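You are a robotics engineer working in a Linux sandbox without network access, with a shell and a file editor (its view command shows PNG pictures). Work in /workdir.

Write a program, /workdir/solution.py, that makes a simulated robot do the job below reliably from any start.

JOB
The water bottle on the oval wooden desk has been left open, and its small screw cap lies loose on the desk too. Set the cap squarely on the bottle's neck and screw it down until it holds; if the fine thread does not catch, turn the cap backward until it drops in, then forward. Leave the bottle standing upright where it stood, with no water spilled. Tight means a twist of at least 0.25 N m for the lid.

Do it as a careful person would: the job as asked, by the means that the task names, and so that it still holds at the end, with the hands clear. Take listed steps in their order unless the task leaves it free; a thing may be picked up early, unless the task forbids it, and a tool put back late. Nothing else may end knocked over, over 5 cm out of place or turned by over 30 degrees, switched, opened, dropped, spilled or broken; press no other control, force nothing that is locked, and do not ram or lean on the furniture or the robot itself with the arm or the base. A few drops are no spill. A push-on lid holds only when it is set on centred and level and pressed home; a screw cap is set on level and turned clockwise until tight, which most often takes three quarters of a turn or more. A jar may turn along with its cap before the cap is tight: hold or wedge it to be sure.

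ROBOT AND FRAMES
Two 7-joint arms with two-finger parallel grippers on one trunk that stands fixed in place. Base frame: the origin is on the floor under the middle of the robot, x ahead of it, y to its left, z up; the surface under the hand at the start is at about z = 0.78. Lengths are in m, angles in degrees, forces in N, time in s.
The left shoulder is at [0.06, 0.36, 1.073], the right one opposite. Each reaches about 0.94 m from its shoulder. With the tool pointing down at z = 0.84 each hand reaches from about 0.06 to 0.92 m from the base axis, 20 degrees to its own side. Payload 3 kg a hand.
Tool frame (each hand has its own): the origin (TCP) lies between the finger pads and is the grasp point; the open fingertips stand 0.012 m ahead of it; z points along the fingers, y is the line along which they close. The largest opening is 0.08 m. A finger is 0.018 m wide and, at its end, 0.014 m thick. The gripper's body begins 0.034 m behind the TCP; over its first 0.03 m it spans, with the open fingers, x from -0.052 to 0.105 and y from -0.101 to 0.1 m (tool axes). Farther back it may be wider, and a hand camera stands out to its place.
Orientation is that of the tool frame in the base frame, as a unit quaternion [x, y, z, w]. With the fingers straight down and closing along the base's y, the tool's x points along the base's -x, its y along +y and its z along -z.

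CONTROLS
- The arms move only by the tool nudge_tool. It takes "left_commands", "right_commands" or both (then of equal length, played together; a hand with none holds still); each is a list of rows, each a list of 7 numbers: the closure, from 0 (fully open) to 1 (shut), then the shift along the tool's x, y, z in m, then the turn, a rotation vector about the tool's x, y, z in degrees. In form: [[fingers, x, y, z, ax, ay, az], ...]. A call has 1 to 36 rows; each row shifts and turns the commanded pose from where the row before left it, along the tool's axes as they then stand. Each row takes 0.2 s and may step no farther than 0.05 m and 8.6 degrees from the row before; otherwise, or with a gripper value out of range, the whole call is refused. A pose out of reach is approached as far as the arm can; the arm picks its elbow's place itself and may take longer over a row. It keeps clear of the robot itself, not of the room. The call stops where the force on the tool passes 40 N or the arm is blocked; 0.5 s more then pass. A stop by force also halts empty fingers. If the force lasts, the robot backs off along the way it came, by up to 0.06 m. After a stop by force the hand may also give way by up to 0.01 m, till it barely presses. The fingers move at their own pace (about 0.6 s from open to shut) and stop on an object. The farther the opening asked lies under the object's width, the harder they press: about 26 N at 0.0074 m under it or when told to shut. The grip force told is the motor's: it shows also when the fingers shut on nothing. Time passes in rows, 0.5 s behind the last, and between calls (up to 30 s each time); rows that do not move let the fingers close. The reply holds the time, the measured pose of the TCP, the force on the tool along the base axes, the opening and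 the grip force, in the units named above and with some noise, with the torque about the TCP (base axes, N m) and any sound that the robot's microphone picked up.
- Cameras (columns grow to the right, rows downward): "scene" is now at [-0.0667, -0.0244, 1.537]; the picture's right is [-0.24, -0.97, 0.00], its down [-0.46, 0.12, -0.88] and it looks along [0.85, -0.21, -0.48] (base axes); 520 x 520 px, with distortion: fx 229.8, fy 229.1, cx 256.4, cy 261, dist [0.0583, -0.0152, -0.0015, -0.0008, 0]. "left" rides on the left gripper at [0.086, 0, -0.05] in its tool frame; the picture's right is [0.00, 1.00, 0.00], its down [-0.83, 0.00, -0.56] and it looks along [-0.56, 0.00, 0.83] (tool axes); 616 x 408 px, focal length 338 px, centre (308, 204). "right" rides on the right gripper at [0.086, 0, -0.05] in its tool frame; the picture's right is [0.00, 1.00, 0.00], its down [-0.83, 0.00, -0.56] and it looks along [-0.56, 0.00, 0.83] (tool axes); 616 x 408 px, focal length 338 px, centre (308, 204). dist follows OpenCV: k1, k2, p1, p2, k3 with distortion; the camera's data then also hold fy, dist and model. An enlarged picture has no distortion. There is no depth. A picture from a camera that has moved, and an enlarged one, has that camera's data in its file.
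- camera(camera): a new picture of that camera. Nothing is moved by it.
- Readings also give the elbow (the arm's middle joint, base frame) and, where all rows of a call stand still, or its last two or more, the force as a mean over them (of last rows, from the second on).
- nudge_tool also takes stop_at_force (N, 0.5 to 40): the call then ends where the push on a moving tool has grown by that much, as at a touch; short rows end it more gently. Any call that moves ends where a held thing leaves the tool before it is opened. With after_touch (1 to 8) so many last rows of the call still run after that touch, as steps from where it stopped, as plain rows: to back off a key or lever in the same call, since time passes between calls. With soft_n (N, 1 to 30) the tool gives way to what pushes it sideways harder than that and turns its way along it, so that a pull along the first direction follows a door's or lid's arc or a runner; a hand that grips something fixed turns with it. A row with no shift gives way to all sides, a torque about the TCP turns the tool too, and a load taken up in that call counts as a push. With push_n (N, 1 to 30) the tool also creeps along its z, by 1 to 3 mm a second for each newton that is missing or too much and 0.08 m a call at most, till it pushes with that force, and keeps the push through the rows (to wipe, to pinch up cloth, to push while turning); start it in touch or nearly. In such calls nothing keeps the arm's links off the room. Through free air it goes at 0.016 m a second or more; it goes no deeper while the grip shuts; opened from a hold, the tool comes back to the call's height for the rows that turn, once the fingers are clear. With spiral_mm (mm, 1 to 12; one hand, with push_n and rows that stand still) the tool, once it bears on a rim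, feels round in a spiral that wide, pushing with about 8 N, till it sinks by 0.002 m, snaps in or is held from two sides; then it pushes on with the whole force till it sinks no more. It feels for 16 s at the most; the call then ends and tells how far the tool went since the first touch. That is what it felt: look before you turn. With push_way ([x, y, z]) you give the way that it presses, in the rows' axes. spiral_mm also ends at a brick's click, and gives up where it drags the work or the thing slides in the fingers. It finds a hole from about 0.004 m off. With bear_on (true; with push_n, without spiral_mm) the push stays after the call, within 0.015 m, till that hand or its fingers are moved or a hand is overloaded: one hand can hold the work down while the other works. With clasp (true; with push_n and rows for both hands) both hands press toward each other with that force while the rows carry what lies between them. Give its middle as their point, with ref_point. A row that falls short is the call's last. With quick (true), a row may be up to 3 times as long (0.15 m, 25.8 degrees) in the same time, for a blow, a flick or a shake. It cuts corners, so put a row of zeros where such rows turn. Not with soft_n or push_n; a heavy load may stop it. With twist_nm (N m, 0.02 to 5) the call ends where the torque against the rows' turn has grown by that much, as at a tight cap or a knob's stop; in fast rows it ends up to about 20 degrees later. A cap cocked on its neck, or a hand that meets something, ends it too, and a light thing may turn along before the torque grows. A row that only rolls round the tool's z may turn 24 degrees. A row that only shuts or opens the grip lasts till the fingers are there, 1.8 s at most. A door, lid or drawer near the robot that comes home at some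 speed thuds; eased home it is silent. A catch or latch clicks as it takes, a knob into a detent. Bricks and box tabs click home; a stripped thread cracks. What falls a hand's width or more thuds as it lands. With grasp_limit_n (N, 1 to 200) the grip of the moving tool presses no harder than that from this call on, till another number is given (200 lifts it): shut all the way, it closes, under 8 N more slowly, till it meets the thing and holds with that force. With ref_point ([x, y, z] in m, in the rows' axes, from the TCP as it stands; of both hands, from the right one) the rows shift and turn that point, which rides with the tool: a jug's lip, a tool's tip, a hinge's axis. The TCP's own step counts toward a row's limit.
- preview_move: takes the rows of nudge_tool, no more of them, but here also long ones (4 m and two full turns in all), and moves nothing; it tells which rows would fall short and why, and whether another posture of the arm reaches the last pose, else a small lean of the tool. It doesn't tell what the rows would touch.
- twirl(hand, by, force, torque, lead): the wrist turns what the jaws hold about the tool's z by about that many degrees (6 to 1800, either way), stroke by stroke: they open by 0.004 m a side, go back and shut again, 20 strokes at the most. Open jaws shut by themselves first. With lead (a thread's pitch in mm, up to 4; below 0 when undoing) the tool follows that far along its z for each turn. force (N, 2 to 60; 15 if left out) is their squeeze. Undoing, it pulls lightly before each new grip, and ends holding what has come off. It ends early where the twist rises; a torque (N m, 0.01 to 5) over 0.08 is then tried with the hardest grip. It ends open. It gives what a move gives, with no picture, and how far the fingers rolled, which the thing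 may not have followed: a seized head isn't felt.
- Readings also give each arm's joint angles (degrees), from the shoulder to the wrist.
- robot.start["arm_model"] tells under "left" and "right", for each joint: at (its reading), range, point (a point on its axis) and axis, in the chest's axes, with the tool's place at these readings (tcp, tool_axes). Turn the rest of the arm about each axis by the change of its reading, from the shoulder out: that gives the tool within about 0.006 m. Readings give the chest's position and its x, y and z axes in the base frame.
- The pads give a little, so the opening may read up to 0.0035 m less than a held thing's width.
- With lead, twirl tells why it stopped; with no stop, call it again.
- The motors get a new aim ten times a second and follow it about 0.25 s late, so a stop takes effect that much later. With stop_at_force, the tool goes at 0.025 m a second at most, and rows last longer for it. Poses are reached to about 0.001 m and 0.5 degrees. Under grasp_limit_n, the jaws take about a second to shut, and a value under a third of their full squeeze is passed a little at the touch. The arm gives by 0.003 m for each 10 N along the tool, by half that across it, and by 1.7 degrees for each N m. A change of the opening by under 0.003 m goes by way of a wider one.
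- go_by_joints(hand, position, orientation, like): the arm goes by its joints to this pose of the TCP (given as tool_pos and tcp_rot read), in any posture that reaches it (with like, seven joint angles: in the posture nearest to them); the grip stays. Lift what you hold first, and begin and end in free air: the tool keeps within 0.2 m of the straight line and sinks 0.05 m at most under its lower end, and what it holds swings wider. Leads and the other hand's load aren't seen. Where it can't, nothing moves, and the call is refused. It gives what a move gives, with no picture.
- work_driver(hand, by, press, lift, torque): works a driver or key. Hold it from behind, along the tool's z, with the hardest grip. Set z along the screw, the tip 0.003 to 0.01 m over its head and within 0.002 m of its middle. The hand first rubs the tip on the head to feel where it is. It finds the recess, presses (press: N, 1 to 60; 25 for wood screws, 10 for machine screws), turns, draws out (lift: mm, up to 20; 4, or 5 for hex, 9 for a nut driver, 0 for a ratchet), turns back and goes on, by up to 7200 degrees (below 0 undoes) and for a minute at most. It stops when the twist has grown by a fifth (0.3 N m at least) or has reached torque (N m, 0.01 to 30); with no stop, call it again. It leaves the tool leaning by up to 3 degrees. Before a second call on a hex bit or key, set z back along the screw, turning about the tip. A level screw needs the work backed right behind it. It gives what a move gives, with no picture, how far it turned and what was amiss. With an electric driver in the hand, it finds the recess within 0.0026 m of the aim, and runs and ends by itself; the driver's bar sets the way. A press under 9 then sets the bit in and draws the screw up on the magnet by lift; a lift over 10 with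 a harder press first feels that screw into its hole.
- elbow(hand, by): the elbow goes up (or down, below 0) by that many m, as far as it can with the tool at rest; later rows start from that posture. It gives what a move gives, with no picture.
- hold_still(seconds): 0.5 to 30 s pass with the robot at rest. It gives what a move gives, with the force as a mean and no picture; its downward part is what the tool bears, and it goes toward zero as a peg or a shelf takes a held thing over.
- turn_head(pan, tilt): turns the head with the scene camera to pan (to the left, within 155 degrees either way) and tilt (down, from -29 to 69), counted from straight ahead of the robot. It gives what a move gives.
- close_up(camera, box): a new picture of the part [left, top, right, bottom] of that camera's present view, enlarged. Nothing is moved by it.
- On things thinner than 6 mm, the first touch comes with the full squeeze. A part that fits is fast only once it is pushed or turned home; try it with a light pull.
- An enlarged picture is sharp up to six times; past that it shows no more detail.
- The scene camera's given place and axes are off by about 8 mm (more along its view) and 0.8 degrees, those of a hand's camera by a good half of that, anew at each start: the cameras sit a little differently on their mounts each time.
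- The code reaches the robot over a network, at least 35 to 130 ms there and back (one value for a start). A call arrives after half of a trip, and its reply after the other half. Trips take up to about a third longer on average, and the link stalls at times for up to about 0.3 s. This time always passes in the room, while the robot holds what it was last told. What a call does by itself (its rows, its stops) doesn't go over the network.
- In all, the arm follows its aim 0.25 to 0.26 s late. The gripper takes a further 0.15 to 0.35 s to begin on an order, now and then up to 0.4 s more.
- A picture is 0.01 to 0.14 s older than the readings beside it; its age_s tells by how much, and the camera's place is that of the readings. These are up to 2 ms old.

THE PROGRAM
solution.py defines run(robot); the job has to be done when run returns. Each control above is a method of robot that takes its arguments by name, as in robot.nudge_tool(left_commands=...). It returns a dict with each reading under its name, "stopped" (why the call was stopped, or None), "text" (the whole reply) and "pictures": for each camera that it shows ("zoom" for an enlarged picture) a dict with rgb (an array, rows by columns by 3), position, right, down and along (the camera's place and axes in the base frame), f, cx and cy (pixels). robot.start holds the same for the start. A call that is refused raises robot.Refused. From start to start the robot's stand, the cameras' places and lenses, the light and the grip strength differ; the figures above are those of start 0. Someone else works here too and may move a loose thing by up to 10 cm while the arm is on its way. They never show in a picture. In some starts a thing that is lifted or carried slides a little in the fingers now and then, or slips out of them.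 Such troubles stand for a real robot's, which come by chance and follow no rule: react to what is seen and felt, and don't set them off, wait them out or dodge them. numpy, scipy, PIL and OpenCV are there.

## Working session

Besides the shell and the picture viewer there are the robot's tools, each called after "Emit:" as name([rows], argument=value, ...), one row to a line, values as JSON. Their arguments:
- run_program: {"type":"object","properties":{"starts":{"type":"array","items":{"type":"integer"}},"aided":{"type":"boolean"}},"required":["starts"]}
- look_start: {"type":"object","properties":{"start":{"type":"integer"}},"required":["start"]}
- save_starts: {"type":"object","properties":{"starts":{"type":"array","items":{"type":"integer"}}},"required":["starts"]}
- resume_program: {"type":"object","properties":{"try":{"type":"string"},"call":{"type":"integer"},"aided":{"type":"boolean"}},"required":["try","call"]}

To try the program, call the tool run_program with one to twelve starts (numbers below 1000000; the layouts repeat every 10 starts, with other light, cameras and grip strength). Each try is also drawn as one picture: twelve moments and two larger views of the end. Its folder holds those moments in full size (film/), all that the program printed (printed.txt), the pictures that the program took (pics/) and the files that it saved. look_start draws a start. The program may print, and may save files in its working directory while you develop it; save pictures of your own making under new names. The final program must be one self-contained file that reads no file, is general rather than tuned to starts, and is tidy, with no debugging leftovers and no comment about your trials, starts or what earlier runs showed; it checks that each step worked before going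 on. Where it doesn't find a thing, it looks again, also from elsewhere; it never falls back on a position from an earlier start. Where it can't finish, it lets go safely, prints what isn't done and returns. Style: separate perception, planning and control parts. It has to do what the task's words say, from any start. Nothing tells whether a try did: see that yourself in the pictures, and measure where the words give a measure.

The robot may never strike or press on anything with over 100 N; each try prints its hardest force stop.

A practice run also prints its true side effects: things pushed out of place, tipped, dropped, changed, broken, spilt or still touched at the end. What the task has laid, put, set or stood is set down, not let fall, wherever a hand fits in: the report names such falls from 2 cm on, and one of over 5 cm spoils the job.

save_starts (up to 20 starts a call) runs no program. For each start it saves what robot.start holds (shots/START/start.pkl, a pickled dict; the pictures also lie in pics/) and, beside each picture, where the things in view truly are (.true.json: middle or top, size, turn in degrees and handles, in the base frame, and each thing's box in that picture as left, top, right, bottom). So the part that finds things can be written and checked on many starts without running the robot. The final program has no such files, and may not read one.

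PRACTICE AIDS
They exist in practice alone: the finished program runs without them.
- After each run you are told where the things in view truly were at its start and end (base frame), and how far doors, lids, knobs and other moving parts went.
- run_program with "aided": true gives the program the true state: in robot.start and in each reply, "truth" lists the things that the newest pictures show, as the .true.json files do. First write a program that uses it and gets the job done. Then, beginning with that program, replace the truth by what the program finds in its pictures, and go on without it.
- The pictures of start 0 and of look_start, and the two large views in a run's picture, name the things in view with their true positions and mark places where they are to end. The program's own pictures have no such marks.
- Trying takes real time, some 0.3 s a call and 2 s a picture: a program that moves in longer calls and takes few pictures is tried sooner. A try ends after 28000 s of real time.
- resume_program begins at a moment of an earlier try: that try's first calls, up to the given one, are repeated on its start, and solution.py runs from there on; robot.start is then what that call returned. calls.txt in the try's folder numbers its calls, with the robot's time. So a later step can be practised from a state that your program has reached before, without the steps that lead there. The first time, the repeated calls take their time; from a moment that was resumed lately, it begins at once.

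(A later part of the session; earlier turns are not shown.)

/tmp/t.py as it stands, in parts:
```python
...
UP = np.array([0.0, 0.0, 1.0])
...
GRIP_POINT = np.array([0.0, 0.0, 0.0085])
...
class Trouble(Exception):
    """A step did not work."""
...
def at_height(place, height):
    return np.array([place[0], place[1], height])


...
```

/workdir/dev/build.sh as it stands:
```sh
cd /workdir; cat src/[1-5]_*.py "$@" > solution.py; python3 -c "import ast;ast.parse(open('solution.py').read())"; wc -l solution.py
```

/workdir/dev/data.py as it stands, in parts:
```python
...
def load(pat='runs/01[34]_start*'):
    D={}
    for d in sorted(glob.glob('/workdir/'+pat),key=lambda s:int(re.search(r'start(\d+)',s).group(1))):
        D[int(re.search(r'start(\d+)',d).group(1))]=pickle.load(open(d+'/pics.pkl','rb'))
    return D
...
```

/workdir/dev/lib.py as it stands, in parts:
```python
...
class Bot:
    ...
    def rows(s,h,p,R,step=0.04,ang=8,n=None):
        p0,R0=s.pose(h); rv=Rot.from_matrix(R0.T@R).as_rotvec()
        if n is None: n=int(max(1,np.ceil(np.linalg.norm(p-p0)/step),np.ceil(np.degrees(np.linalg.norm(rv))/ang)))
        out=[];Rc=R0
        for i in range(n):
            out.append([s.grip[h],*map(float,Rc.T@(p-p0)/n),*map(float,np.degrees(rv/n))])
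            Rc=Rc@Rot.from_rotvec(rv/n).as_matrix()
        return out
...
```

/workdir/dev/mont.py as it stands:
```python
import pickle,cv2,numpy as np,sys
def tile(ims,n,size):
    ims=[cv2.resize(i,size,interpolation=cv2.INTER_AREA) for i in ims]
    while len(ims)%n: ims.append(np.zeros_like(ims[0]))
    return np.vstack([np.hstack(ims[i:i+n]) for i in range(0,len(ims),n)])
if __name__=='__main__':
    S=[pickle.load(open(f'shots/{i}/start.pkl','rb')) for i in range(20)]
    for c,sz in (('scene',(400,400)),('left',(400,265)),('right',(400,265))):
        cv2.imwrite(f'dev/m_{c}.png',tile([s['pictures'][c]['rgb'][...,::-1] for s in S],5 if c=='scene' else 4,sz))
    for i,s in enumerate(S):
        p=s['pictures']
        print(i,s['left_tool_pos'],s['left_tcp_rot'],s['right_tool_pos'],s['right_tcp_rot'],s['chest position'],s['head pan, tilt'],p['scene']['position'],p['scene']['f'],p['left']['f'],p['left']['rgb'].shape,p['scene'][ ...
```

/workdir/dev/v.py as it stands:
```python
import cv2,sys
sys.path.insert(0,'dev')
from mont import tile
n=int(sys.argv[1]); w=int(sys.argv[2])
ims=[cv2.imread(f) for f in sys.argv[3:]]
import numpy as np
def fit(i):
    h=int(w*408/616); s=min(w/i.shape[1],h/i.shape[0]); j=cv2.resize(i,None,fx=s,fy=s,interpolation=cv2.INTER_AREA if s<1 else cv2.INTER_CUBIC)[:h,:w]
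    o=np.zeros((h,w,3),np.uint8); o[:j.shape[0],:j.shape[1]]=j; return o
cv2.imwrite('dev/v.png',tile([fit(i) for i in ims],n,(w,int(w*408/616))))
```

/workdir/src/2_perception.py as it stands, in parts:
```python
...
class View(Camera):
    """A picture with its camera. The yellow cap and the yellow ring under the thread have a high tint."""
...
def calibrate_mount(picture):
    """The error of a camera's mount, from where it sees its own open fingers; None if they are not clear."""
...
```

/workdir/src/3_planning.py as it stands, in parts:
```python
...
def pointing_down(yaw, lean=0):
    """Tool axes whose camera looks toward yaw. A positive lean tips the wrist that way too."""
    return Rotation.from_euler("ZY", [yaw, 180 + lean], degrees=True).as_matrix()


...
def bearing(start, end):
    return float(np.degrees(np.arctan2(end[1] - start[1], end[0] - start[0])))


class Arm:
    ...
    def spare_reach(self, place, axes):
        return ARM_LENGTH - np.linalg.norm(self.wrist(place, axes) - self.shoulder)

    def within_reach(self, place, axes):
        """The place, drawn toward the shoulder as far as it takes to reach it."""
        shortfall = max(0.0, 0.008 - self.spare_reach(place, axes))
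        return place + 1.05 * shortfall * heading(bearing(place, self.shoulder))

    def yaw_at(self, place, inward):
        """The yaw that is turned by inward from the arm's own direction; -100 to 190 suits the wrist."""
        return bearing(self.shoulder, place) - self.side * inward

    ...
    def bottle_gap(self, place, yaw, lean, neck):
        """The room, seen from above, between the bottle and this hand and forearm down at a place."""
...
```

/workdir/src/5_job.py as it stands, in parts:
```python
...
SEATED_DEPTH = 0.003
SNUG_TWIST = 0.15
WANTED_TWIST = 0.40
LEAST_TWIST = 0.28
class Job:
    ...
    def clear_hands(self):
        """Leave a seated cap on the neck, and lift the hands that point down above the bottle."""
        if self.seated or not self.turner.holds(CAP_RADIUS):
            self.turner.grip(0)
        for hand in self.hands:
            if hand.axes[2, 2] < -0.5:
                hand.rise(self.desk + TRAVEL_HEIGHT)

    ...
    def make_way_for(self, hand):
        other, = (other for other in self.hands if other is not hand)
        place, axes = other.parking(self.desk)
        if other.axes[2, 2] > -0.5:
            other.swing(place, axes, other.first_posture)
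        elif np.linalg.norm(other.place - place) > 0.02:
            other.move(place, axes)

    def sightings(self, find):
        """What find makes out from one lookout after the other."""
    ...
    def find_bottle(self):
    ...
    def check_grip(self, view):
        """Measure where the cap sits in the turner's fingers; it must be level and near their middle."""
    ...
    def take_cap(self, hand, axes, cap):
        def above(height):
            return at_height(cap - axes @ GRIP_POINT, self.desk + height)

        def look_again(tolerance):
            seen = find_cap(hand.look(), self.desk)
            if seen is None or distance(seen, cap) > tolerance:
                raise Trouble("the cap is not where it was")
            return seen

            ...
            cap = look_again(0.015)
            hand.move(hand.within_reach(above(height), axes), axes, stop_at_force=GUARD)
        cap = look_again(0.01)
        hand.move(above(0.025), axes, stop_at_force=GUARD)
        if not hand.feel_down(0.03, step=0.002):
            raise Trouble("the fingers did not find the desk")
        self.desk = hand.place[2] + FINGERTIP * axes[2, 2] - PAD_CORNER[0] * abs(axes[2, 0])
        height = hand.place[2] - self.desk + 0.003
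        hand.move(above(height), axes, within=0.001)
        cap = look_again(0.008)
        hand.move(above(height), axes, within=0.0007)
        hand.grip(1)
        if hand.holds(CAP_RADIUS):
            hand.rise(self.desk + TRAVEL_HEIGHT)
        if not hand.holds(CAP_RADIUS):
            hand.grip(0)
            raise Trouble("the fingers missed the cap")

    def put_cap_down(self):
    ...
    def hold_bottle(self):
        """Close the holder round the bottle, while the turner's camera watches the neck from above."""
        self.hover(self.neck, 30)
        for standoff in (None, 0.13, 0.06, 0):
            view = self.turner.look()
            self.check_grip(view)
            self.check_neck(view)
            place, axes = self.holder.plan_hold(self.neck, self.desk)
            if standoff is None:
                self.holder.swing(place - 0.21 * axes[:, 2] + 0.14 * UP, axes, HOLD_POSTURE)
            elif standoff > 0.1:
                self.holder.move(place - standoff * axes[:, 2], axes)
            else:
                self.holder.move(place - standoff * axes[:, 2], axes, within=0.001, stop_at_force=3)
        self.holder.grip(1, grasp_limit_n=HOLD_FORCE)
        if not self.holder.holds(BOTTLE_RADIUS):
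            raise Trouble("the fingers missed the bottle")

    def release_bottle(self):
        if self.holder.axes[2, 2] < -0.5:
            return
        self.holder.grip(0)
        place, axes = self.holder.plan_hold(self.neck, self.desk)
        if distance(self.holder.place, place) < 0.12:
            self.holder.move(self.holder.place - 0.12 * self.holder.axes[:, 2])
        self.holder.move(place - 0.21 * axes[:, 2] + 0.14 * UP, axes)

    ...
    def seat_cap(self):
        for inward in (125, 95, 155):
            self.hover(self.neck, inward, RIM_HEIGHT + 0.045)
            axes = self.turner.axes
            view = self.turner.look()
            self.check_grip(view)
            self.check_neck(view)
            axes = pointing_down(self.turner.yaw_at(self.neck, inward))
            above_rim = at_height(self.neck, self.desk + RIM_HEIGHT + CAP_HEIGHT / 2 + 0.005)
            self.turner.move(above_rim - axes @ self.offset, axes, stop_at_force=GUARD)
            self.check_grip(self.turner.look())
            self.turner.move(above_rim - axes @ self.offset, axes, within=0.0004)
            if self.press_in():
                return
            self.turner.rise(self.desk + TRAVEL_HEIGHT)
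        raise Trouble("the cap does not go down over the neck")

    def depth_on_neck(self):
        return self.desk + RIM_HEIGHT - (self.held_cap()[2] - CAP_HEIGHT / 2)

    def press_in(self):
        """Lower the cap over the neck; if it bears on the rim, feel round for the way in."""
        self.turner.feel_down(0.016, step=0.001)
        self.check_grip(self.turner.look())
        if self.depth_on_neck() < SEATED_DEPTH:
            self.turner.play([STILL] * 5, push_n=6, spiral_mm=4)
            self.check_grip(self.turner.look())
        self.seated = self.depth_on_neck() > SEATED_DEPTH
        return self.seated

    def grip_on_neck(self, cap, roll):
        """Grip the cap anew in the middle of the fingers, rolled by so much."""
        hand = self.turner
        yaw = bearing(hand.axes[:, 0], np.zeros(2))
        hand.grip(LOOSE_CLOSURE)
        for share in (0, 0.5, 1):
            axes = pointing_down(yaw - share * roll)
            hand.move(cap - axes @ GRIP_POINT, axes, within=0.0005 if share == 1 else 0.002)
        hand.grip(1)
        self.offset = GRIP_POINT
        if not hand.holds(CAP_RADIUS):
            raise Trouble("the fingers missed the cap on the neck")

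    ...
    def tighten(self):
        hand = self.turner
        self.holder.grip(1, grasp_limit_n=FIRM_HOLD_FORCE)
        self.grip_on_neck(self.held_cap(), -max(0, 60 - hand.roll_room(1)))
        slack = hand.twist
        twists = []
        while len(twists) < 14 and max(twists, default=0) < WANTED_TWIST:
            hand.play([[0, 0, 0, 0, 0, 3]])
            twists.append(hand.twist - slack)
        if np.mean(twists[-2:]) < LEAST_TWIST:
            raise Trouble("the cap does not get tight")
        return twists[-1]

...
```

```bash
cd /workdir/src; cat > 4_control.py <<'E'
# ---------------------------------------------------------------- control

STILL = np.zeros(6)
MOST_ROWS = 36
ROW_SHIFT = 0.035
ROW_TURN = 8
WRIST_MARGIN = 25
TOUCH_FORCE = 3
PRESS_FORCE = 4


class Hand(Arm):
    """An arm with its gripper and camera. Both hands share one dict of the latest readings.

    Rows go on from the commanded pose, about which the measured one scatters, so the hand keeps track of its aim.
    """

    def __init__(self, robot, readings, name):
        model = readings["arm_model"][name]
        shoulder = readings["chest position"] + np.array(model["point"][1]) @ readings["chest axes"]
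        super().__init__(1 if name == "left" else -1, shoulder)
        self.robot, self.readings, self.name = robot, readings, name
        self.wrist_range = np.array(model["range"][-1])
        self.roll_sign = np.sign(np.dot(model["axis"][-1], model["tool_axes"][2]))
        self.first_posture = list(self.read("joint angles"))
        self.aim_place, self.aim_axes = self.place, self.axes
        self.closure = 0
        self.mount = None

    def read(self, key):
        return self.readings[f"{self.name}_{key}"]

    @property
    def place(self):
        return np.array(self.read("tool_pos"))

    @property
    def axes(self):
        return Rotation.from_quat(self.read("tcp_rot")).as_matrix()

    @property
    def points_down(self):
        return self.axes[2, 2] < -0.5

    def holds(self, radius):
        return self.closure == 1 and abs(self.read("width") + 0.002 - 2 * radius) < 0.005

    def roll_room(self, way):
        """How far the wrist can still roll clockwise (way 1) or back (way -1)."""
        to_limits = (self.wrist_range - self.read("joint angles")[-1]) * self.roll_sign * way
        return to_limits.max() - WRIST_MARGIN

    def look(self):
        picture = self.robot.camera(camera=self.name)["pictures"][self.name]
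        if self.mount is None and self.closure == 0:
            self.mount = calibrate_mount(picture)
        return View(picture, np.zeros(6) if self.mount is None else self.mount)

    def take_reply(self, reply, gave_way=False):
        self.readings.update(reply)
        if reply["stopped"] or gave_way or np.linalg.norm(self.place - self.aim_place) > 0.006:
            self.aim_place, self.aim_axes = self.place, self.axes
        return reply["stopped"]

    def play(self, rows, **options):
        """Play rows of shift and turn. Gives the reason for a stop, or None."""
        for first in range(0, len(rows), MOST_ROWS):
            batch = np.array(rows[first:first + MOST_ROWS], float)
            commands = [[self.closure, *row] for row in batch.tolist()]
            reply = self.robot.nudge_tool(**{f"{self.name}_commands": commands}, **options)
            for row in batch:
                self.aim_place = self.aim_place + self.aim_axes @ row[:3]
                self.aim_axes = self.aim_axes @ Rotation.from_rotvec(row[3:], degrees=True).as_matrix()
            if self.take_reply(reply, gave_way="push_n" in options):
                return reply["stopped"]
        return None

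    def grip(self, closure, **options):
        self.closure = closure
        self.play([STILL] * 2, **options)

    def rows_to(self, place, axes):
        """Rows along a straight line; the tool rolls the way round that keeps the wrist within its range."""
        shift = self.aim_axes.T @ (place - self.aim_place)
        turn = Rotation.from_matrix(self.aim_axes.T @ axes).as_rotvec(degrees=True)
        roll = turn[2] + bearing(self.shoulder, place) - bearing(self.shoulder, self.place)
        wrist = self.read("joint angles")[-1] + self.roll_sign * roll
        if abs(turn[2]) > 45 and abs(wrist - self.wrist_range.mean()) > 180:
            turn *= 1 - 360 / np.linalg.norm(turn)
        count = int(max(np.linalg.norm(shift) / ROW_SHIFT, np.linalg.norm(turn) / ROW_TURN)) + 1
        turned = Rotation.from_rotvec(np.outer(np.arange(count) / count, turn), degrees=True)
        return [np.r_[step, turn] / count for step in turned.inv().apply(shift)]

    def move(self, place, axes=None, **options):
        """Go to a pose through free air."""
        axes = self.aim_axes if axes is None else axes
        stopped = self.play(self.rows_to(place, axes) + [STILL] * 2, **options)
        if stopped:
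            raise Trouble(f"the {self.name} hand was stopped ({stopped})")
        if np.linalg.norm(place - self.place) > 0.02:
            raise Trouble(f"the {self.name} hand fell short of its place")

    def swing(self, place, axes, posture):
        """Go to a far pose by the joints, into the posture nearest to the one given."""
        reply = self.robot.go_by_joints(hand=self.name, position=place.tolist(), like=posture,
                                        orientation=Rotation.from_matrix(axes).as_quat().tolist())
        self.aim_place, self.aim_axes = place, axes
        if self.take_reply(reply):
            raise Trouble(f"the {self.name} arm was stopped ({reply['stopped']})")

    def rise(self, height):
        if self.place[2] < height - 0.005:
            self.move(self.within_reach(at_height(self.aim_place, height), self.aim_axes))

    def feel_down(self, depth, step):
        """Go down until the first light touch, by depth at the most. Tells whether it touched."""
        row = np.r_[self.aim_axes.T @ UP * -step, 0, 0, 0]
        return bool(self.play([row] * round(depth / step) + [STILL], stop_at_force=TOUCH_FORCE))

    def roll(self, step, count, pivot, twist):
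        """Roll about a point of the tool while pressing lightly. Gives the angle and whether the twist ended it."""
        before = self.axes
        stopped = self.play([[0, 0, 0, 0, 0, step]] * count,
                            ref_point=pivot.tolist(), push_n=PRESS_FORCE, twist_nm=twist)
        if stopped and "torque" not in stopped:
            raise Trouble(f"the {self.name} hand was stopped ({stopped})")
        turn = Rotation.from_matrix(before.T @ self.axes).as_rotvec(degrees=True)[2]
        return (turn * np.sign(step) + 10) % 360 - 10, bool(stopped)


E
python3 - <<'E'
s=open('5_job.py').read()
def rep(a,b):
    global s
    assert s.count(a)==1,(a,s.count(a)); s=s.replace(a,b)
rep("if hand.axes[2, 2] < -0.5:","if hand.points_down:")
rep("if other.axes[2, 2] > -0.5:","if not other.points_down:")
rep("if self.holder.axes[2, 2] < -0.5:","if self.holder.points_down:")
rep('''        hand.move(above(height), axes, within=0.001)
        cap = look_again(0.008)
        hand.move(above(height), axes, within=0.0007)
''','''        hand.move(above(height), axes)
        cap = look_again(0.008)
        hand.move(above(height), axes)
''')
rep("axes, within=0.001, stop_at_force=3)","axes, stop_at_force=TOUCH_FORCE)")
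rep("            axes = self.turner.axes\n","")
rep("axes, within=0.0004)","axes)")
rep('''        self.turner.feel_down(0.016, step=0.001)
        self.check_grip(self.turner.look())
        if self.depth_on_neck() < SEATED_DEPTH:
            self.turner.play([STILL] * 5, push_n=6, spiral_mm=4)
            self.check_grip(self.turner.look())
''','''        self.turner.feel_down(0.016, step=0.001)
        self.turner.play([STILL] * 5, push_n=PRESS_FORCE)
        self.check_grip(self.turner.look())
        if self.depth_on_neck() < SEATED_DEPTH:
            self.turner.play([STILL] * 5, push_n=6, spiral_mm=4)
            self.check_grip(self.turner.look())
''')
rep("hand.move(cap - axes @ GRIP_POINT, axes, within=0.0005 if share == 1 else 0.002)","hand.move(cap - axes @ GRIP_POINT, axes)")
rep("for share in (0, 0.5, 1):","for share in (0, 0.5, 1) if roll else (0,):")
rep('''        slack = hand.twist
        twists = []
        while len(twists) < 14 and max(twists, default=0) < WANTED_TWIST:
            hand.play([[0, 0, 0, 0, 0, 3]])
            twists.append(hand.twist - slack)
''','''        twists = []
        while len(twists) < 16 and max(twists, default=0) < WANTED_TWIST:
            hand.play([[0, 0, 0, 0, 0, 2.5]])
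            twists.append((hand.read("ft_torque")[2] - self.holder.read("ft_torque")[2]) / 2)
''')
rep("WANTED_TWIST = 0.40","WANTED_TWIST = 0.38")
open('5_job.py','w').write(s)
E
cd ..; cat > dev/trace.py <<'E'


# dev tracing
def _wrap(cls,name,show):
    f=getattr(cls,name)
    def g(self,*a,**k):
        r=f(self,*a,**k); show(self,r,a,k); return r
    setattr(cls,name,g)
_t=lambda j:round(j.turner.readings['time_s'])
_f=lambda v:str(np.round(np.array(v)*1e3,1).tolist()).replace(' ','')
_last=[GRIP_POINT]
def _g(j,r,a,k):
    if np.abs(j.offset-_last[0]).max()>0.0016: print('SLID',_t(j),_f(j.offset),end='; ')
    _last[0]=j.offset
_wrap(Job,'check_grip',_g)
_wrap(Job,'take_cap',lambda j,r,a,k:print('pick',_t(j),a[0].name[0],round(a[0].read('gripper_force')),end='; '))
_wrap(Job,'press_in',lambda j,r,a,k:print('in',_t(j),_f(j.depth_on_neck()),end='; '))
_wrap(Job,'turn_cap',lambda j,r,a,k:print('turn',round(r[0]),'' if r[1] else 'free',end='; '))
_wrap(Job,'see_cap_on_neck',lambda j,r,a,k:print('see',r is not None and _f(r[2]),end='; '))
def _p(h,r,a,k):
    if 'spiral_mm' in k: print('spiral',h.readings['text'].split('first touch:')[-1][:28].strip(),bool(r),end='; ')
    elif r and 'torque' not in r and 'changed by' not in r: print('STOP',r[:90],end='; ')
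_wrap(Hand,'play',_p)
E
sh dev/build.sh dev/trace.py
```

```text
873 solution.py
```

Emit:
run_program(starts=[33,34,35,36,37,38,39,40,41,42,43,44])

```text
start 33: the program ran to its end; ended at 118 s after 64 calls; force stops 0; side effects: none; picture: runs/020_start33/film.png
truly, at the start (base frame, m): water bottle middle [0.71, -0.05, 0.886], turned 0.0 degrees; lid middle [0.68, 0.1, 0.786], turned 0.0 degrees
truly, at the end (base frame, m): water bottle middle [0.71, -0.05, 0.886], turned 4.0 degrees; lid middle [0.71, -0.05, 0.99], turned -42.0 degrees; desk drawer middle [0.695, -0.191, 0.661], slid to 0.0 (shut 0.0, open 0.3)
truly, parts that move: desk drawer slides from 0 (shut) to 300 (open) mm: 0 at the start, 0 to 0 on the way, 0 at the end; laptop lid turns from 0 (shut) to 125 (open) degrees: -0 at the start, -0 to -0 on the way, -0 at the end
pick 37 r 40; in 72 7.4; turn 4 ; turn 253 ; see 989.9; see 991.0; Done: the cap is screwed down with 0.38 N m and the bottle stands in its place.

start 34: the program ran to its end; ended at 115 s after 67 calls; force stops 0; side effects: none; picture: runs/020_start34/film.png
truly, at the start (base frame, m): water bottle middle [0.76, -0.1, 0.886], turned 0.0 degrees
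truly, at the end (base frame, m): water bottle middle [0.758, -0.1, 0.886], turned 3.0 degrees; lid middle [0.758, -0.1, 0.99], turned -47.0 degrees; desk drawer middle [0.745, -0.241, 0.661], slid to 0.0 (shut 0.0, open 0.3)
truly, parts that move: desk drawer slides from 0 (shut) to 300 (open) mm: 0 at the start, 0 to 0 on the way, 0 at the end; laptop lid turns from 0 (shut) to 125 (open) degrees: -0 at the start, -0 to -0 on the way, -0 at the end
pick 38 r 35; spiral [0.0023, -0.0002, -0.0063] True; in 74 6.4; turn 4 ; turn 253 ; see 989.6; see 990.3; Done: the cap is screwed down with 0.39 N m and the bottle stands in its place.

start 35: the program ran to its end; ended at 115 s after 67 calls; force stops 0; side effects: none; picture: runs/020_start35/film.png
truly, at the start (base frame, m): water bottle middle [0.71, -0.1, 0.886], turned 0.0 degrees; lid middle [0.68, 0.05, 0.786], turned 0.0 degrees
truly, at the end (base frame, m): water bottle middle [0.709, -0.1, 0.886], turned 3.0 degrees; lid middle [0.709, -0.1, 0.99], turned -46.0 degrees; desk drawer middle [0.695, -0.241, 0.661], slid to 0.0 (shut 0.0, open 0.3)
truly, parts that move: desk drawer slides from 0 (shut) to 300 (open) mm: 0 at the start, 0 to 0 on the way, 0 at the end; laptop lid turns from 0 (shut) to 125 (open) degrees: -0 at the start, -0 to -0 on the way, -0 at the end
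pick 38 r 36; spiral [0.0006, -0.0016, -0.0062] True; in 74 6.2; turn 4 ; turn 253 ; see 989.8; see 990.2; Done: the cap is screwed down with 0.39 N m and the bottle stands in its place.

start 36: the program ran to its end; ended at 122 s after 67 calls; force stops 0; side effects: none; picture: runs/020_start36/film.png
truly, at the start (base frame, m): water bottle middle [0.71, -0.05, 0.886], turned 0.0 degrees
truly, at the end (base frame, m): water bottle middle [0.71, -0.05, 0.886], turned 4.0 degrees; lid middle [0.71, -0.05, 0.99], turned -49.0 degrees; desk drawer middle [0.695, -0.191, 0.661], slid to 0.0 (shut 0.0, open 0.3)
truly, parts that move: desk drawer slides from 0 (shut) to 300 (open) mm: 0 at the start, 0 to 0 on the way, 0 at the end; laptop lid turns from 0 (shut) to 125 (open) degrees: -0 at the start, -0 to -0 on the way, -0 at the end
pick 38 r 42; spiral [0.0007, 0.0033, -0.0063]
c True; in 79 6.0; turn 3 ; turn 252 ; see 989.9; see 990.0; Done: the cap is screwed down with 0.42 N m and the bottle stands in its place.

start 37: the program ran to its end; ended at 116 s after 66 calls; force stops 0; side effects: none; picture: runs/020_start37/film.png
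truly, at the start (base frame, m): water bottle middle [0.76, -0.1, 0.886], turned 0.0 degrees
truly, at the end (base frame, m): water bottle middle [0.761, -0.099, 0.886], turned 5.0 degrees; lid middle [0.761, -0.099, 0.99], turned -44.0 degrees; desk drawer middle [0.745, -0.241, 0.661], slid to 0.0 (shut 0.0, open 0.3)
truly, parts that move: desk drawer slides from 0 (shut) to 300 (open) mm: 0 at the start, 0 to 0 on the way, 0 at the end; laptop lid turns from 0 (shut) to 125 (open) degrees: -0 at the start, -0 to -0 on the way, -0 at the end
pick 38 r 44; spiral [0.0011, 0.001, -0.0064]
ch True; in 74 6.1; turn 3 ; turn 253 ; see 989.9; see 989.6; Done: the cap is screwed down with 0.42 N m and the bottle stands in its place.

start 38: the program ran to its end; ended at 115 s after 65 calls; force stops 0; side effects: none; picture: runs/020_start38/film.png
truly, at the start (base frame, m): water bottle middle [0.71, -0.1, 0.886], turned 0.0 degrees; lid middle [0.68, 0.05, 0.786], turned 0.0 degrees
truly, at the end (base frame, m): water bottle middle [0.71, -0.099, 0.886], turned 2.0 degrees; lid middle [0.71, -0.099, 0.99], turned -48.0 degrees; desk drawer middle [0.695, -0.241, 0.661], slid to 0.0 (shut 0.0, open 0.3)
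truly, parts that move: desk drawer slides from 0 (shut) to 300 (open) mm: 0 at the start, 0 to 0 on the way, 0 at the end; laptop lid turns from 0 (shut) to 125 (open) degrees: -0 at the start, -0 to -0 on the way, -0 at the end
pick 38 r 43; in 73 6.4; turn 4 ; turn 254 ; see 989.7; see 989.9; Done: the cap is screwed down with 0.40 N m and the bottle stands in its place.

start 39: the program ran to its end; ended at 112 s after 64 calls; force stops 0; side effects: none; picture: runs/020_start39/film.png
truly, at the start (base frame, m): water bottle middle [0.71, -0.05, 0.886], turned 0.0 degrees; lid middle [0.68, 0.1, 0.786], turned 0.0 degrees
truly, at the end (base frame, m): water bottle middle [0.711, -0.05, 0.886], turned 5.0 degrees; lid middle [0.711, -0.05, 0.99], turned -43.0 degrees; desk drawer middle [0.695, -0.191, 0.661], slid to 0.0 (shut 0.0, open 0.3)
truly, parts that move: desk drawer slides from 0 (shut) to 300 (open) mm: 0 at the start, 0 to 0 on the way, 0 at the end; laptop lid turns from 0 (shut) to 125 (open) degrees: -0 at the start, -0 to -0 on the way, -0 at the end
pick 37 r 40; in 72 7.0; turn 3 ; turn 252 ; see 989.5; see 991.0; Done: the cap is screwed down with 0.38 N m and the bottle stands in its place.

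start 40: the program ran to its end; ended at 113 s after 64 calls; force stops 0; side effects: none; picture: runs/020_start40/film.png
truly, at the start (base frame, m): water bottle middle [0.71, -0.05, 0.886], turned 0.0 degrees
truly, at the end (base frame, m): water bottle middle [0.709, -0.05, 0.886], turned 3.0 degrees; lid middle [0.709, -0.05, 0.99], turned -51.0 degrees; desk drawer middle [0.695, -0.191, 0.661], slid to 0.0 (shut 0.0, open 0.3)
truly, parts that move: desk drawer slides from 0 (shut) to 300 (open) mm: 0 at the start, 0 to 0 on the way, 0 at the end; laptop lid turns from 0 (shut) to 125 (open) degrees: -0 at the start, -0 to -0 on the way, -0 at the end
pick 37 r 42; in 72 6.4; turn 4 ; turn 252 ; see 990.3; see 989.8; Done: the cap is screwed down with 0.38 N m and the bottle stands in its place.

start 41: the program ran to its end; ended at 111 s after 64 calls; force stops 0; side effects: none; picture: runs/020_start41/film.png
truly, at the start (base frame, m): water bottle middle [0.76, -0.1, 0.886], turned 0.0 degrees; lid middle [0.73, 0.05, 0.786], turned 0.0 degrees
truly, at the end (base frame, m): water bottle middle [0.758, -0.099, 0.886], turned 2.0 degrees; lid middle [0.758, -0.099, 0.99], turned -40.0 degrees; desk drawer middle [0.745, -0.241, 0.661], slid to 0.0 (shut 0.0, open 0.3)
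truly, parts that move: desk drawer slides from 0 (shut) to 300 (open) mm: 0 at the start, 0 to 0 on the way, 0 at the end; laptop lid turns from 0 (shut) to 125 (open) degrees: -0 at the start, -0 to -0 on the way, -0 at the end
pick 37 r 43; in 70 6.5; turn 4 ; turn 253 ; see 989.7; see 990.0; Done: the cap is screwed down with 0.38 N m and the bottle stands in its place.

start 42: the program ran to its end; ended at 116 s after 65 calls; force stops 0; side effects: none; picture: runs/020_start42/film.png
truly, at the start (base frame, m): water bottle middle [0.71, -0.1, 0.886], turned 0.0 degrees; lid middle [0.68, 0.05, 0.786], turned 0.0 degrees
truly, at the end (base frame, m): water bottle middle [0.714, -0.099, 0.886], turned 2.0 degrees; lid middle [0.714, -0.099, 0.99], turned -49.0 degrees; desk drawer middle [0.695, -0.241, 0.661], slid to 0.0 (shut 0.0, open 0.3)
truly, parts that move: desk drawer slides from 0 (shut) to 300 (open) mm: 0 at the start, 0 to 0 on the way, 0 at the end; laptop lid turns from 0 (shut) to 125 (open) degrees: -0 at the start, -0 to -0 on the way, -0 at the end
pick 38 r 26; in 72 6.2; turn 3 ; turn 254 ; see 989.6; see 989.9; Done: the cap is screwed down with 0.41 N m and the bottle stands in its place.

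start 43: the program ran to its end; ended at 112 s after 66 calls; force stops 0; side effects: none; picture: runs/020_start43/film.png
truly, at the start (base frame, m): water bottle middle [0.71, -0.05, 0.886], turned 0.0 degrees; lid middle [0.68, 0.1, 0.786], turned 0.0 degrees
truly, at the end (base frame, m): water bottle middle [0.71, -0.05, 0.886], turned 6.0 degrees; lid middle [0.71, -0.05, 0.99], turned -50.0 degrees; desk drawer middle [0.695, -0.191, 0.661], slid to 0.0 (shut 0.0, open 0.3)
truly, parts that move: desk drawer slides from 0 (shut) to 300 (open) mm: 0 at the start, 0 to 0 on the way, 0 at the end; laptop lid turns from 0 (shut) to 125 (open) degrees: -0 at the start, -0 to -0 on the way, -0 at the end
pick 37 r 45; spiral [0.0006, 0.0013, -0.0063]
c True; in 72 7.2; turn 4 ; turn 252 ; see 989.6; see 990.7; Done: the cap is screwed down with 0.41 N m and the bottle stands in its place.

start 44: the program ran to its end; ended at 115 s after 67 calls; force stops 0; side effects: none; picture: runs/020_start44/film.png
truly, at the start (base frame, m): water bottle middle [0.76, -0.1, 0.886], turned 0.0 degrees
truly, at the end (base frame, m): water bottle middle [0.76, -0.099, 0.886], turned 4.0 degrees; lid middle [0.76, -0.099, 0.99], turned -40.0 degrees; desk drawer middle [0.745, -0.241, 0.661], slid to 0.0 (shut 0.0, open 0.3)
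truly, parts that move: desk drawer slides from 0 (shut) to 300 (open) mm: 0 at the start, 0 to 0 on the way, 0 at the end; laptop lid turns from 0 (shut) to 125 (open) degrees: -0 at the start, -0 to -0 on the way, -0 at the end
pick 38 r 23; spiral [-0.0008, -0.0005, -0.0064] True; in 73 6.6; turn 4 ; turn 254 ; see 989.5; see 989.9; Done: the cap is screwed down with 0.42 N m and the bottle stands in its place.
```

```bash
cd /workdir; cat > dev/harness.py <<'E'


# dev harness
_run=run
class _Proxy:
    def __init__(s,robot,start): s._r=robot; s.start=start
    def __getattr__(s,n): return getattr(s._r,n)
def _move_cap(j,dest):
    global plan_relay
    cap=next(j.sightings(find_cap)); dest=at_height(dest,cap[2])
    best=None
    for lean in (0,10,-10,20,-18,30):
        for h in j.hands:
            for inward in range(-100,191,5):
                yaw=h.yaw_at(dest,inward); ax=pointing_down(yaw,lean)
                if not -105<(bearing(h.shoulder,cap)-yaw)*h.side<195: continue
                g=min(h.bottle_gap(c,yaw,lean,j.neck) for c in(cap,dest)); r=min(h.spare_reach(c,ax) for c in(cap,dest))
                if g>0.008 and r>0.004 and (best is None or (best[3]==lean and min(g,.03)>best[0])): best=(min(g,.03),h,yaw,lean)
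    _,h,yaw,lean=best
    j.pick=h,yaw,lean,cap; j.take_cap(h,pointing_down(yaw,lean),cap)
    old=plan_relay; plan_relay=lambda *a:dest; j.put_cap_down(); plan_relay=old
def _handover(robot,j):
    for h in j.hands:
        o=[x for x in j.hands if x is not h][0]; j.make_way_for(o)
    print('\n== real run at',j.turner.readings['time_s'])
    _run(_Proxy(robot,dict(j.turner.readings)))
E
cat > dev/hA.py <<'E'
def run(robot):
    j=Job(robot); j.find_bottle()
    key=round(robot.start['right_tool_pos'][0]*1e4)%100000
    print('key',key)
    _move_cap(j,np.array(DEST.get(key,(0.8,0.1)),float)); _handover(robot,j)
E
python3 - <<'E'
import pickle
d={}
for s,dest in((1,(0.79,0.12)),(4,(0.83,0.05)),(7,(0.72,-0.01)),(11,(0.80,0.0)),(0,(0.60,0.04)),(2,(0.76,0.0))):
    S=pickle.load(open(f'/workdir/shots/{s}/start.pkl','rb')); d[round(S['right_tool_pos'][0]*1e4)%100000]=dest
open('/workdir/dev/hA.py','a').write(f'DEST={d}\n'); print(d)
E
sh dev/build.sh dev/trace.py dev/harness.py dev/hA.py
```

```text
{5855: (0.79, 0.12), 5802: (0.83, 0.05), 5787: (0.72, -0.01), 5750: (0.8, 0.0), 6146: (0.6, 0.04), 6029: (0.76, 0.0)}
905 solution.py
```

Emit:
run_program(starts=[1,4,7,11,0,2])

```text
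start 1: the program crashed; ended at 54 s after 24 calls; force stops 0; side effects: none; picture: runs/021_start1/film.png
truly, at the start (base frame, m): water bottle middle [0.76, -0.1, 0.886], turned 0.0 degrees; lid middle [0.73, 0.05, 0.786], turned 0.0 degrees
truly, at the end (base frame, m): water bottle middle [0.76, -0.1, 0.886], turned 0.0 degrees; lid middle [0.795, 0.117, 0.786], turned 11.0 degrees; desk drawer middle [0.745, -0.241, 0.661], slid to 0.0 (shut 0.0, open 0.3)
truly, parts that move: desk drawer slides from 0 (shut) to 300 (open) mm: 0 at the start, 0 to 0 on the way, 0 at the end
key 5855
pick 42 l 36; STOP stopped in row 8 (left hand): the held thing left the tool; the commanded pose is now the ; Traceback (most recent call last):
  File "<frozen runpy>", line 203, in _run_module_as_main
  File "<frozen runpy>", line 88, in _run_code
  File "solution.py", line 904, in run
    _move_cap(j,np.array(DEST.get(key,(0.8,0.1)),float)); _handover(robot,j)
    ~~~~~~~~~^^^^^^^^^^^^^^^^^^^^^^^^^^^^^^^^^^^^^^^^^^^
  File "solution.py", line 894, in _move_cap
    old=plan_relay; plan_relay=lambda *a:dest; j.put_cap_down(); plan_relay=old
                                               ~~~~~~~~~~~~~~^^
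  File "solution.py", line 690, in put_cap_down
    hand.move(at_height(place, self.desk + 0.035), axes, stop_at_force=GUARD)
    ~~~~~~~~~^^^^^^^^^^^^^^^^^^^^^^^^^^^^^^^^^^^^^^^^^^^^^^^^^^^^^^^^^^^^^^^^
  File "solution.py", line 497, in move
    raise Trouble(f"the {self.name} hand was stopped ({stopped})")
<run_path>.Trouble: the left hand was stopped (stopped in row 8 (left hand): the held thing left the tool; the commanded pose is now the measured one)

start 4: the program ran to its end; ended at 248 s after 117 calls; force stops 0; side effects: none; picture: runs/021_start4/film.png
truly, at the start (base frame, m): water bottle middle [0.76, -0.1, 0.886], turned 0.0 degrees
truly, at the end (base frame, m): water bottle middle [0.76, -0.1, 0.886], turned 4.0 degrees; lid middle [0.76, -0.1, 0.99], turned -66.0 degrees; desk drawer middle [0.745, -0.241, 0.661], slid to 0.0 (shut 0.0, open 0.3)
truly, parts that move: desk drawer slides from 0 (shut) to 300 (open) mm: 0 at the start, 0 to 0 on the way, 0 at the end; laptop lid turns from 0 (shut) to 125 (open) degrees: -0 at the start, -0 to -0 on the way, -0 at the end
key 5802
pick 44 l 24; 
== real run at 68.6
pick 112 l 24; pick 166 r 25; spiral [-0.0013, 0.002, -0.0063]
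c True; in 206 6.1; turn 3 ; turn 253 ; see 989.7; see 990.2; Done: the cap is screwed down with 0.40 N m and the bottle stands in its place.

start 7: the program ran to its end; ended at 227 s after 115 calls; force stops 0; side effects: none; picture: runs/021_start7/film.png
truly, at the start (base frame, m): water bottle middle [0.76, -0.1, 0.886], turned 0.0 degrees; lid middle [0.73, 0.05, 0.786], turned 0.0 degrees
truly, at the end (base frame, m): water bottle middle [0.76, -0.1, 0.886], turned 2.0 degrees; lid middle [0.76, -0.1, 0.99], turned -48.0 degrees; desk drawer middle [0.745, -0.241, 0.661], slid to 0.0 (shut 0.0, open 0.3)
truly, parts that move: desk drawer slides from 0 (shut) to 300 (open) mm: 0 at the start, 0 to 0 on the way, 0 at the end; laptop lid turns from 0 (shut) to 125 (open) degrees: -0 at the start, -0 to -0 on the way, -0 at the end
key 5787
pick 38 r 39; 
== real run at 60.1
pick 97 r 39; pick 146 r 39; spiral [0.0014, -0.0019, -0.0064] True; in 184 6.5; turn 4 ; turn 254 ; see 989.6; see 990.9; Done: the cap is screwed down with 0.40 N m and the bottle stands in its place.

start 11: the program crashed; ended at 19 s after 11 calls; force stops 0; side effects: none; picture: runs/021_start11/film.png
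truly, at the start (base frame, m): water bottle middle [0.76, -0.1, 0.886], turned 0.0 degrees; lid middle [0.73, 0.05, 0.786], turned 0.0 degrees
truly, at the end (base frame, m): water bottle middle [0.76, -0.1, 0.886], turned 0.0 degrees; lid middle [0.73, 0.05, 0.786], turned 0.0 degrees
truly, parts that move: desk drawer slides from 0 (shut) to 300 (open) mm: 0 at the start, 0 to 0 on the way, 0 at the end
key 5750
Traceback (most recent call last):
  File "solution.py", line 904, in run
    _move_cap(j,np.array(DEST.get(key,(0.8,0.1)),float)); _handover(robot,j)
    ~~~~~~~~~^^^^^^^^^^^^^^^^^^^^^^^^^^^^^^^^^^^^^^^^^^^
  File "solution.py", line 893, in _move_cap
    j.pick=h,yaw,lean,cap; j.take_cap(h,pointing_down(yaw,lean),cap)
                           ~~~~~~~~~~^^^^^^^^^^^^^^^^^^^^^^^^^^^^^^^
  File "solution.py", line 857, in g
    r=f(self,*a,**k); show(self,r,a,k); return r
  File "solution.py", line 665, in take_cap
    cap = look_again(0.015)
  File "solution.py", line 658, in look_again
    raise Trouble("the cap is not where it was")
<run_path>.Trouble: the cap is not where it was

start 0: the program ran to its end; ended at 168 s after 91 calls; force stops 0; side effects: none; picture: runs/021_start0/film.png
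truly, at the start (base frame, m): water bottle middle [0.71, -0.05, 0.886], turned 0.0 degrees
truly, at the end (base frame, m): water bottle middle [0.71, -0.05, 0.886], turned 5.0 degrees; lid middle [0.71, -0.05, 0.99], turned -68.0 degrees; desk drawer middle [0.695, -0.191, 0.661], slid to 0.0 (shut 0.0, open 0.3)
truly, parts that move: desk drawer slides from 0 (shut) to 300 (open) mm: 0 at the start, 0 to 0 on the way, 0 at the end; laptop lid turns from 0 (shut) to 125 (open) degrees: -0 at the start, -0 to -0 on the way, -0 at the end
key 6146
pick 37 r 26; 
== real run at 59.9
pick 94 r 26; in 127 6.0; turn 4 ; turn 253 ; see 989.7; see 991.4; Done: the cap is screwed down with 0.38 N m and the bottle stands in its place.

start 2: the program ran to its end; ended at 236 s after 115 calls; force stops 0; side effects: none; picture: runs/021_start2/film.png
truly, at the start (base frame, m): water bottle middle [0.71, -0.1, 0.886], turned 0.0 degrees; lid middle [0.68, 0.05, 0.786], turned 0.0 degrees
truly, at the end (base frame, m): water bottle middle [0.71, -0.1, 0.886], turned 2.0 degrees; lid middle [0.71, -0.1, 0.99], turned -49.0 degrees; desk drawer middle [0.695, -0.241, 0.661], slid to 0.0 (shut 0.0, open 0.3)
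truly, parts that move: desk drawer slides from 0 (shut) to 300 (open) mm: 0 at the start, 0 to 0 on the way, 0 at the end; laptop lid turns from 0 (shut) to 125 (open) degrees: -0 at the start, -0 to -0 on the way, -0 at the end
key 6029
pick 42 l 31; 
== real run at 64.7
pick 106 l 31; pick 160 r 31; in 194 6.4; turn 3 ; turn 254 ; see 989.8; see 990.1; Done: the cap is screwed down with 0.39 N m and the bottle stands in its place.
```

```bash
cd /workdir; ls runs/021_start11/pics/*.png runs/021_start1/film; tail -8 runs/021_start1/calls.txt; python3 dev/v.py 3 560 $(ls runs/021_start11/pics/0*_left.png | tail -1) $(ls runs/021_start11/pics/0*_right.png | tail -1) $(ls runs/021_start1/pics/0*_left.png | tail -1) $(ls runs/021_start1/film/* | tail -3)
```

```text
runs/021_start11/pics/000_left.png
runs/021_start11/pics/000_right.png
runs/021_start11/pics/000_scene.png
runs/021_start11/pics/003_right.png
runs/021_start11/pics/006_right.png
runs/021_start11/pics/008_right.png
runs/021_start11/pics/013_left.png

runs/021_start1/film:
00_0s.png
01_7s.png
02_7s.png
03_14s.png
04_26s.png
05_33s.png
06_33s.png
07_38s.png
08_44s.png
09_54s.png
10_54s.png
11_54s.png
17 35.4 s nudge_tool
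18 36.5 s nudge_tool
19 36.6 s camera
20 38.1 s nudge_tool
21 39.9 s nudge_tool
22 42.5 s nudge_tool
23 44.0 s nudge_tool
24 53.7 s nudge_tool
```

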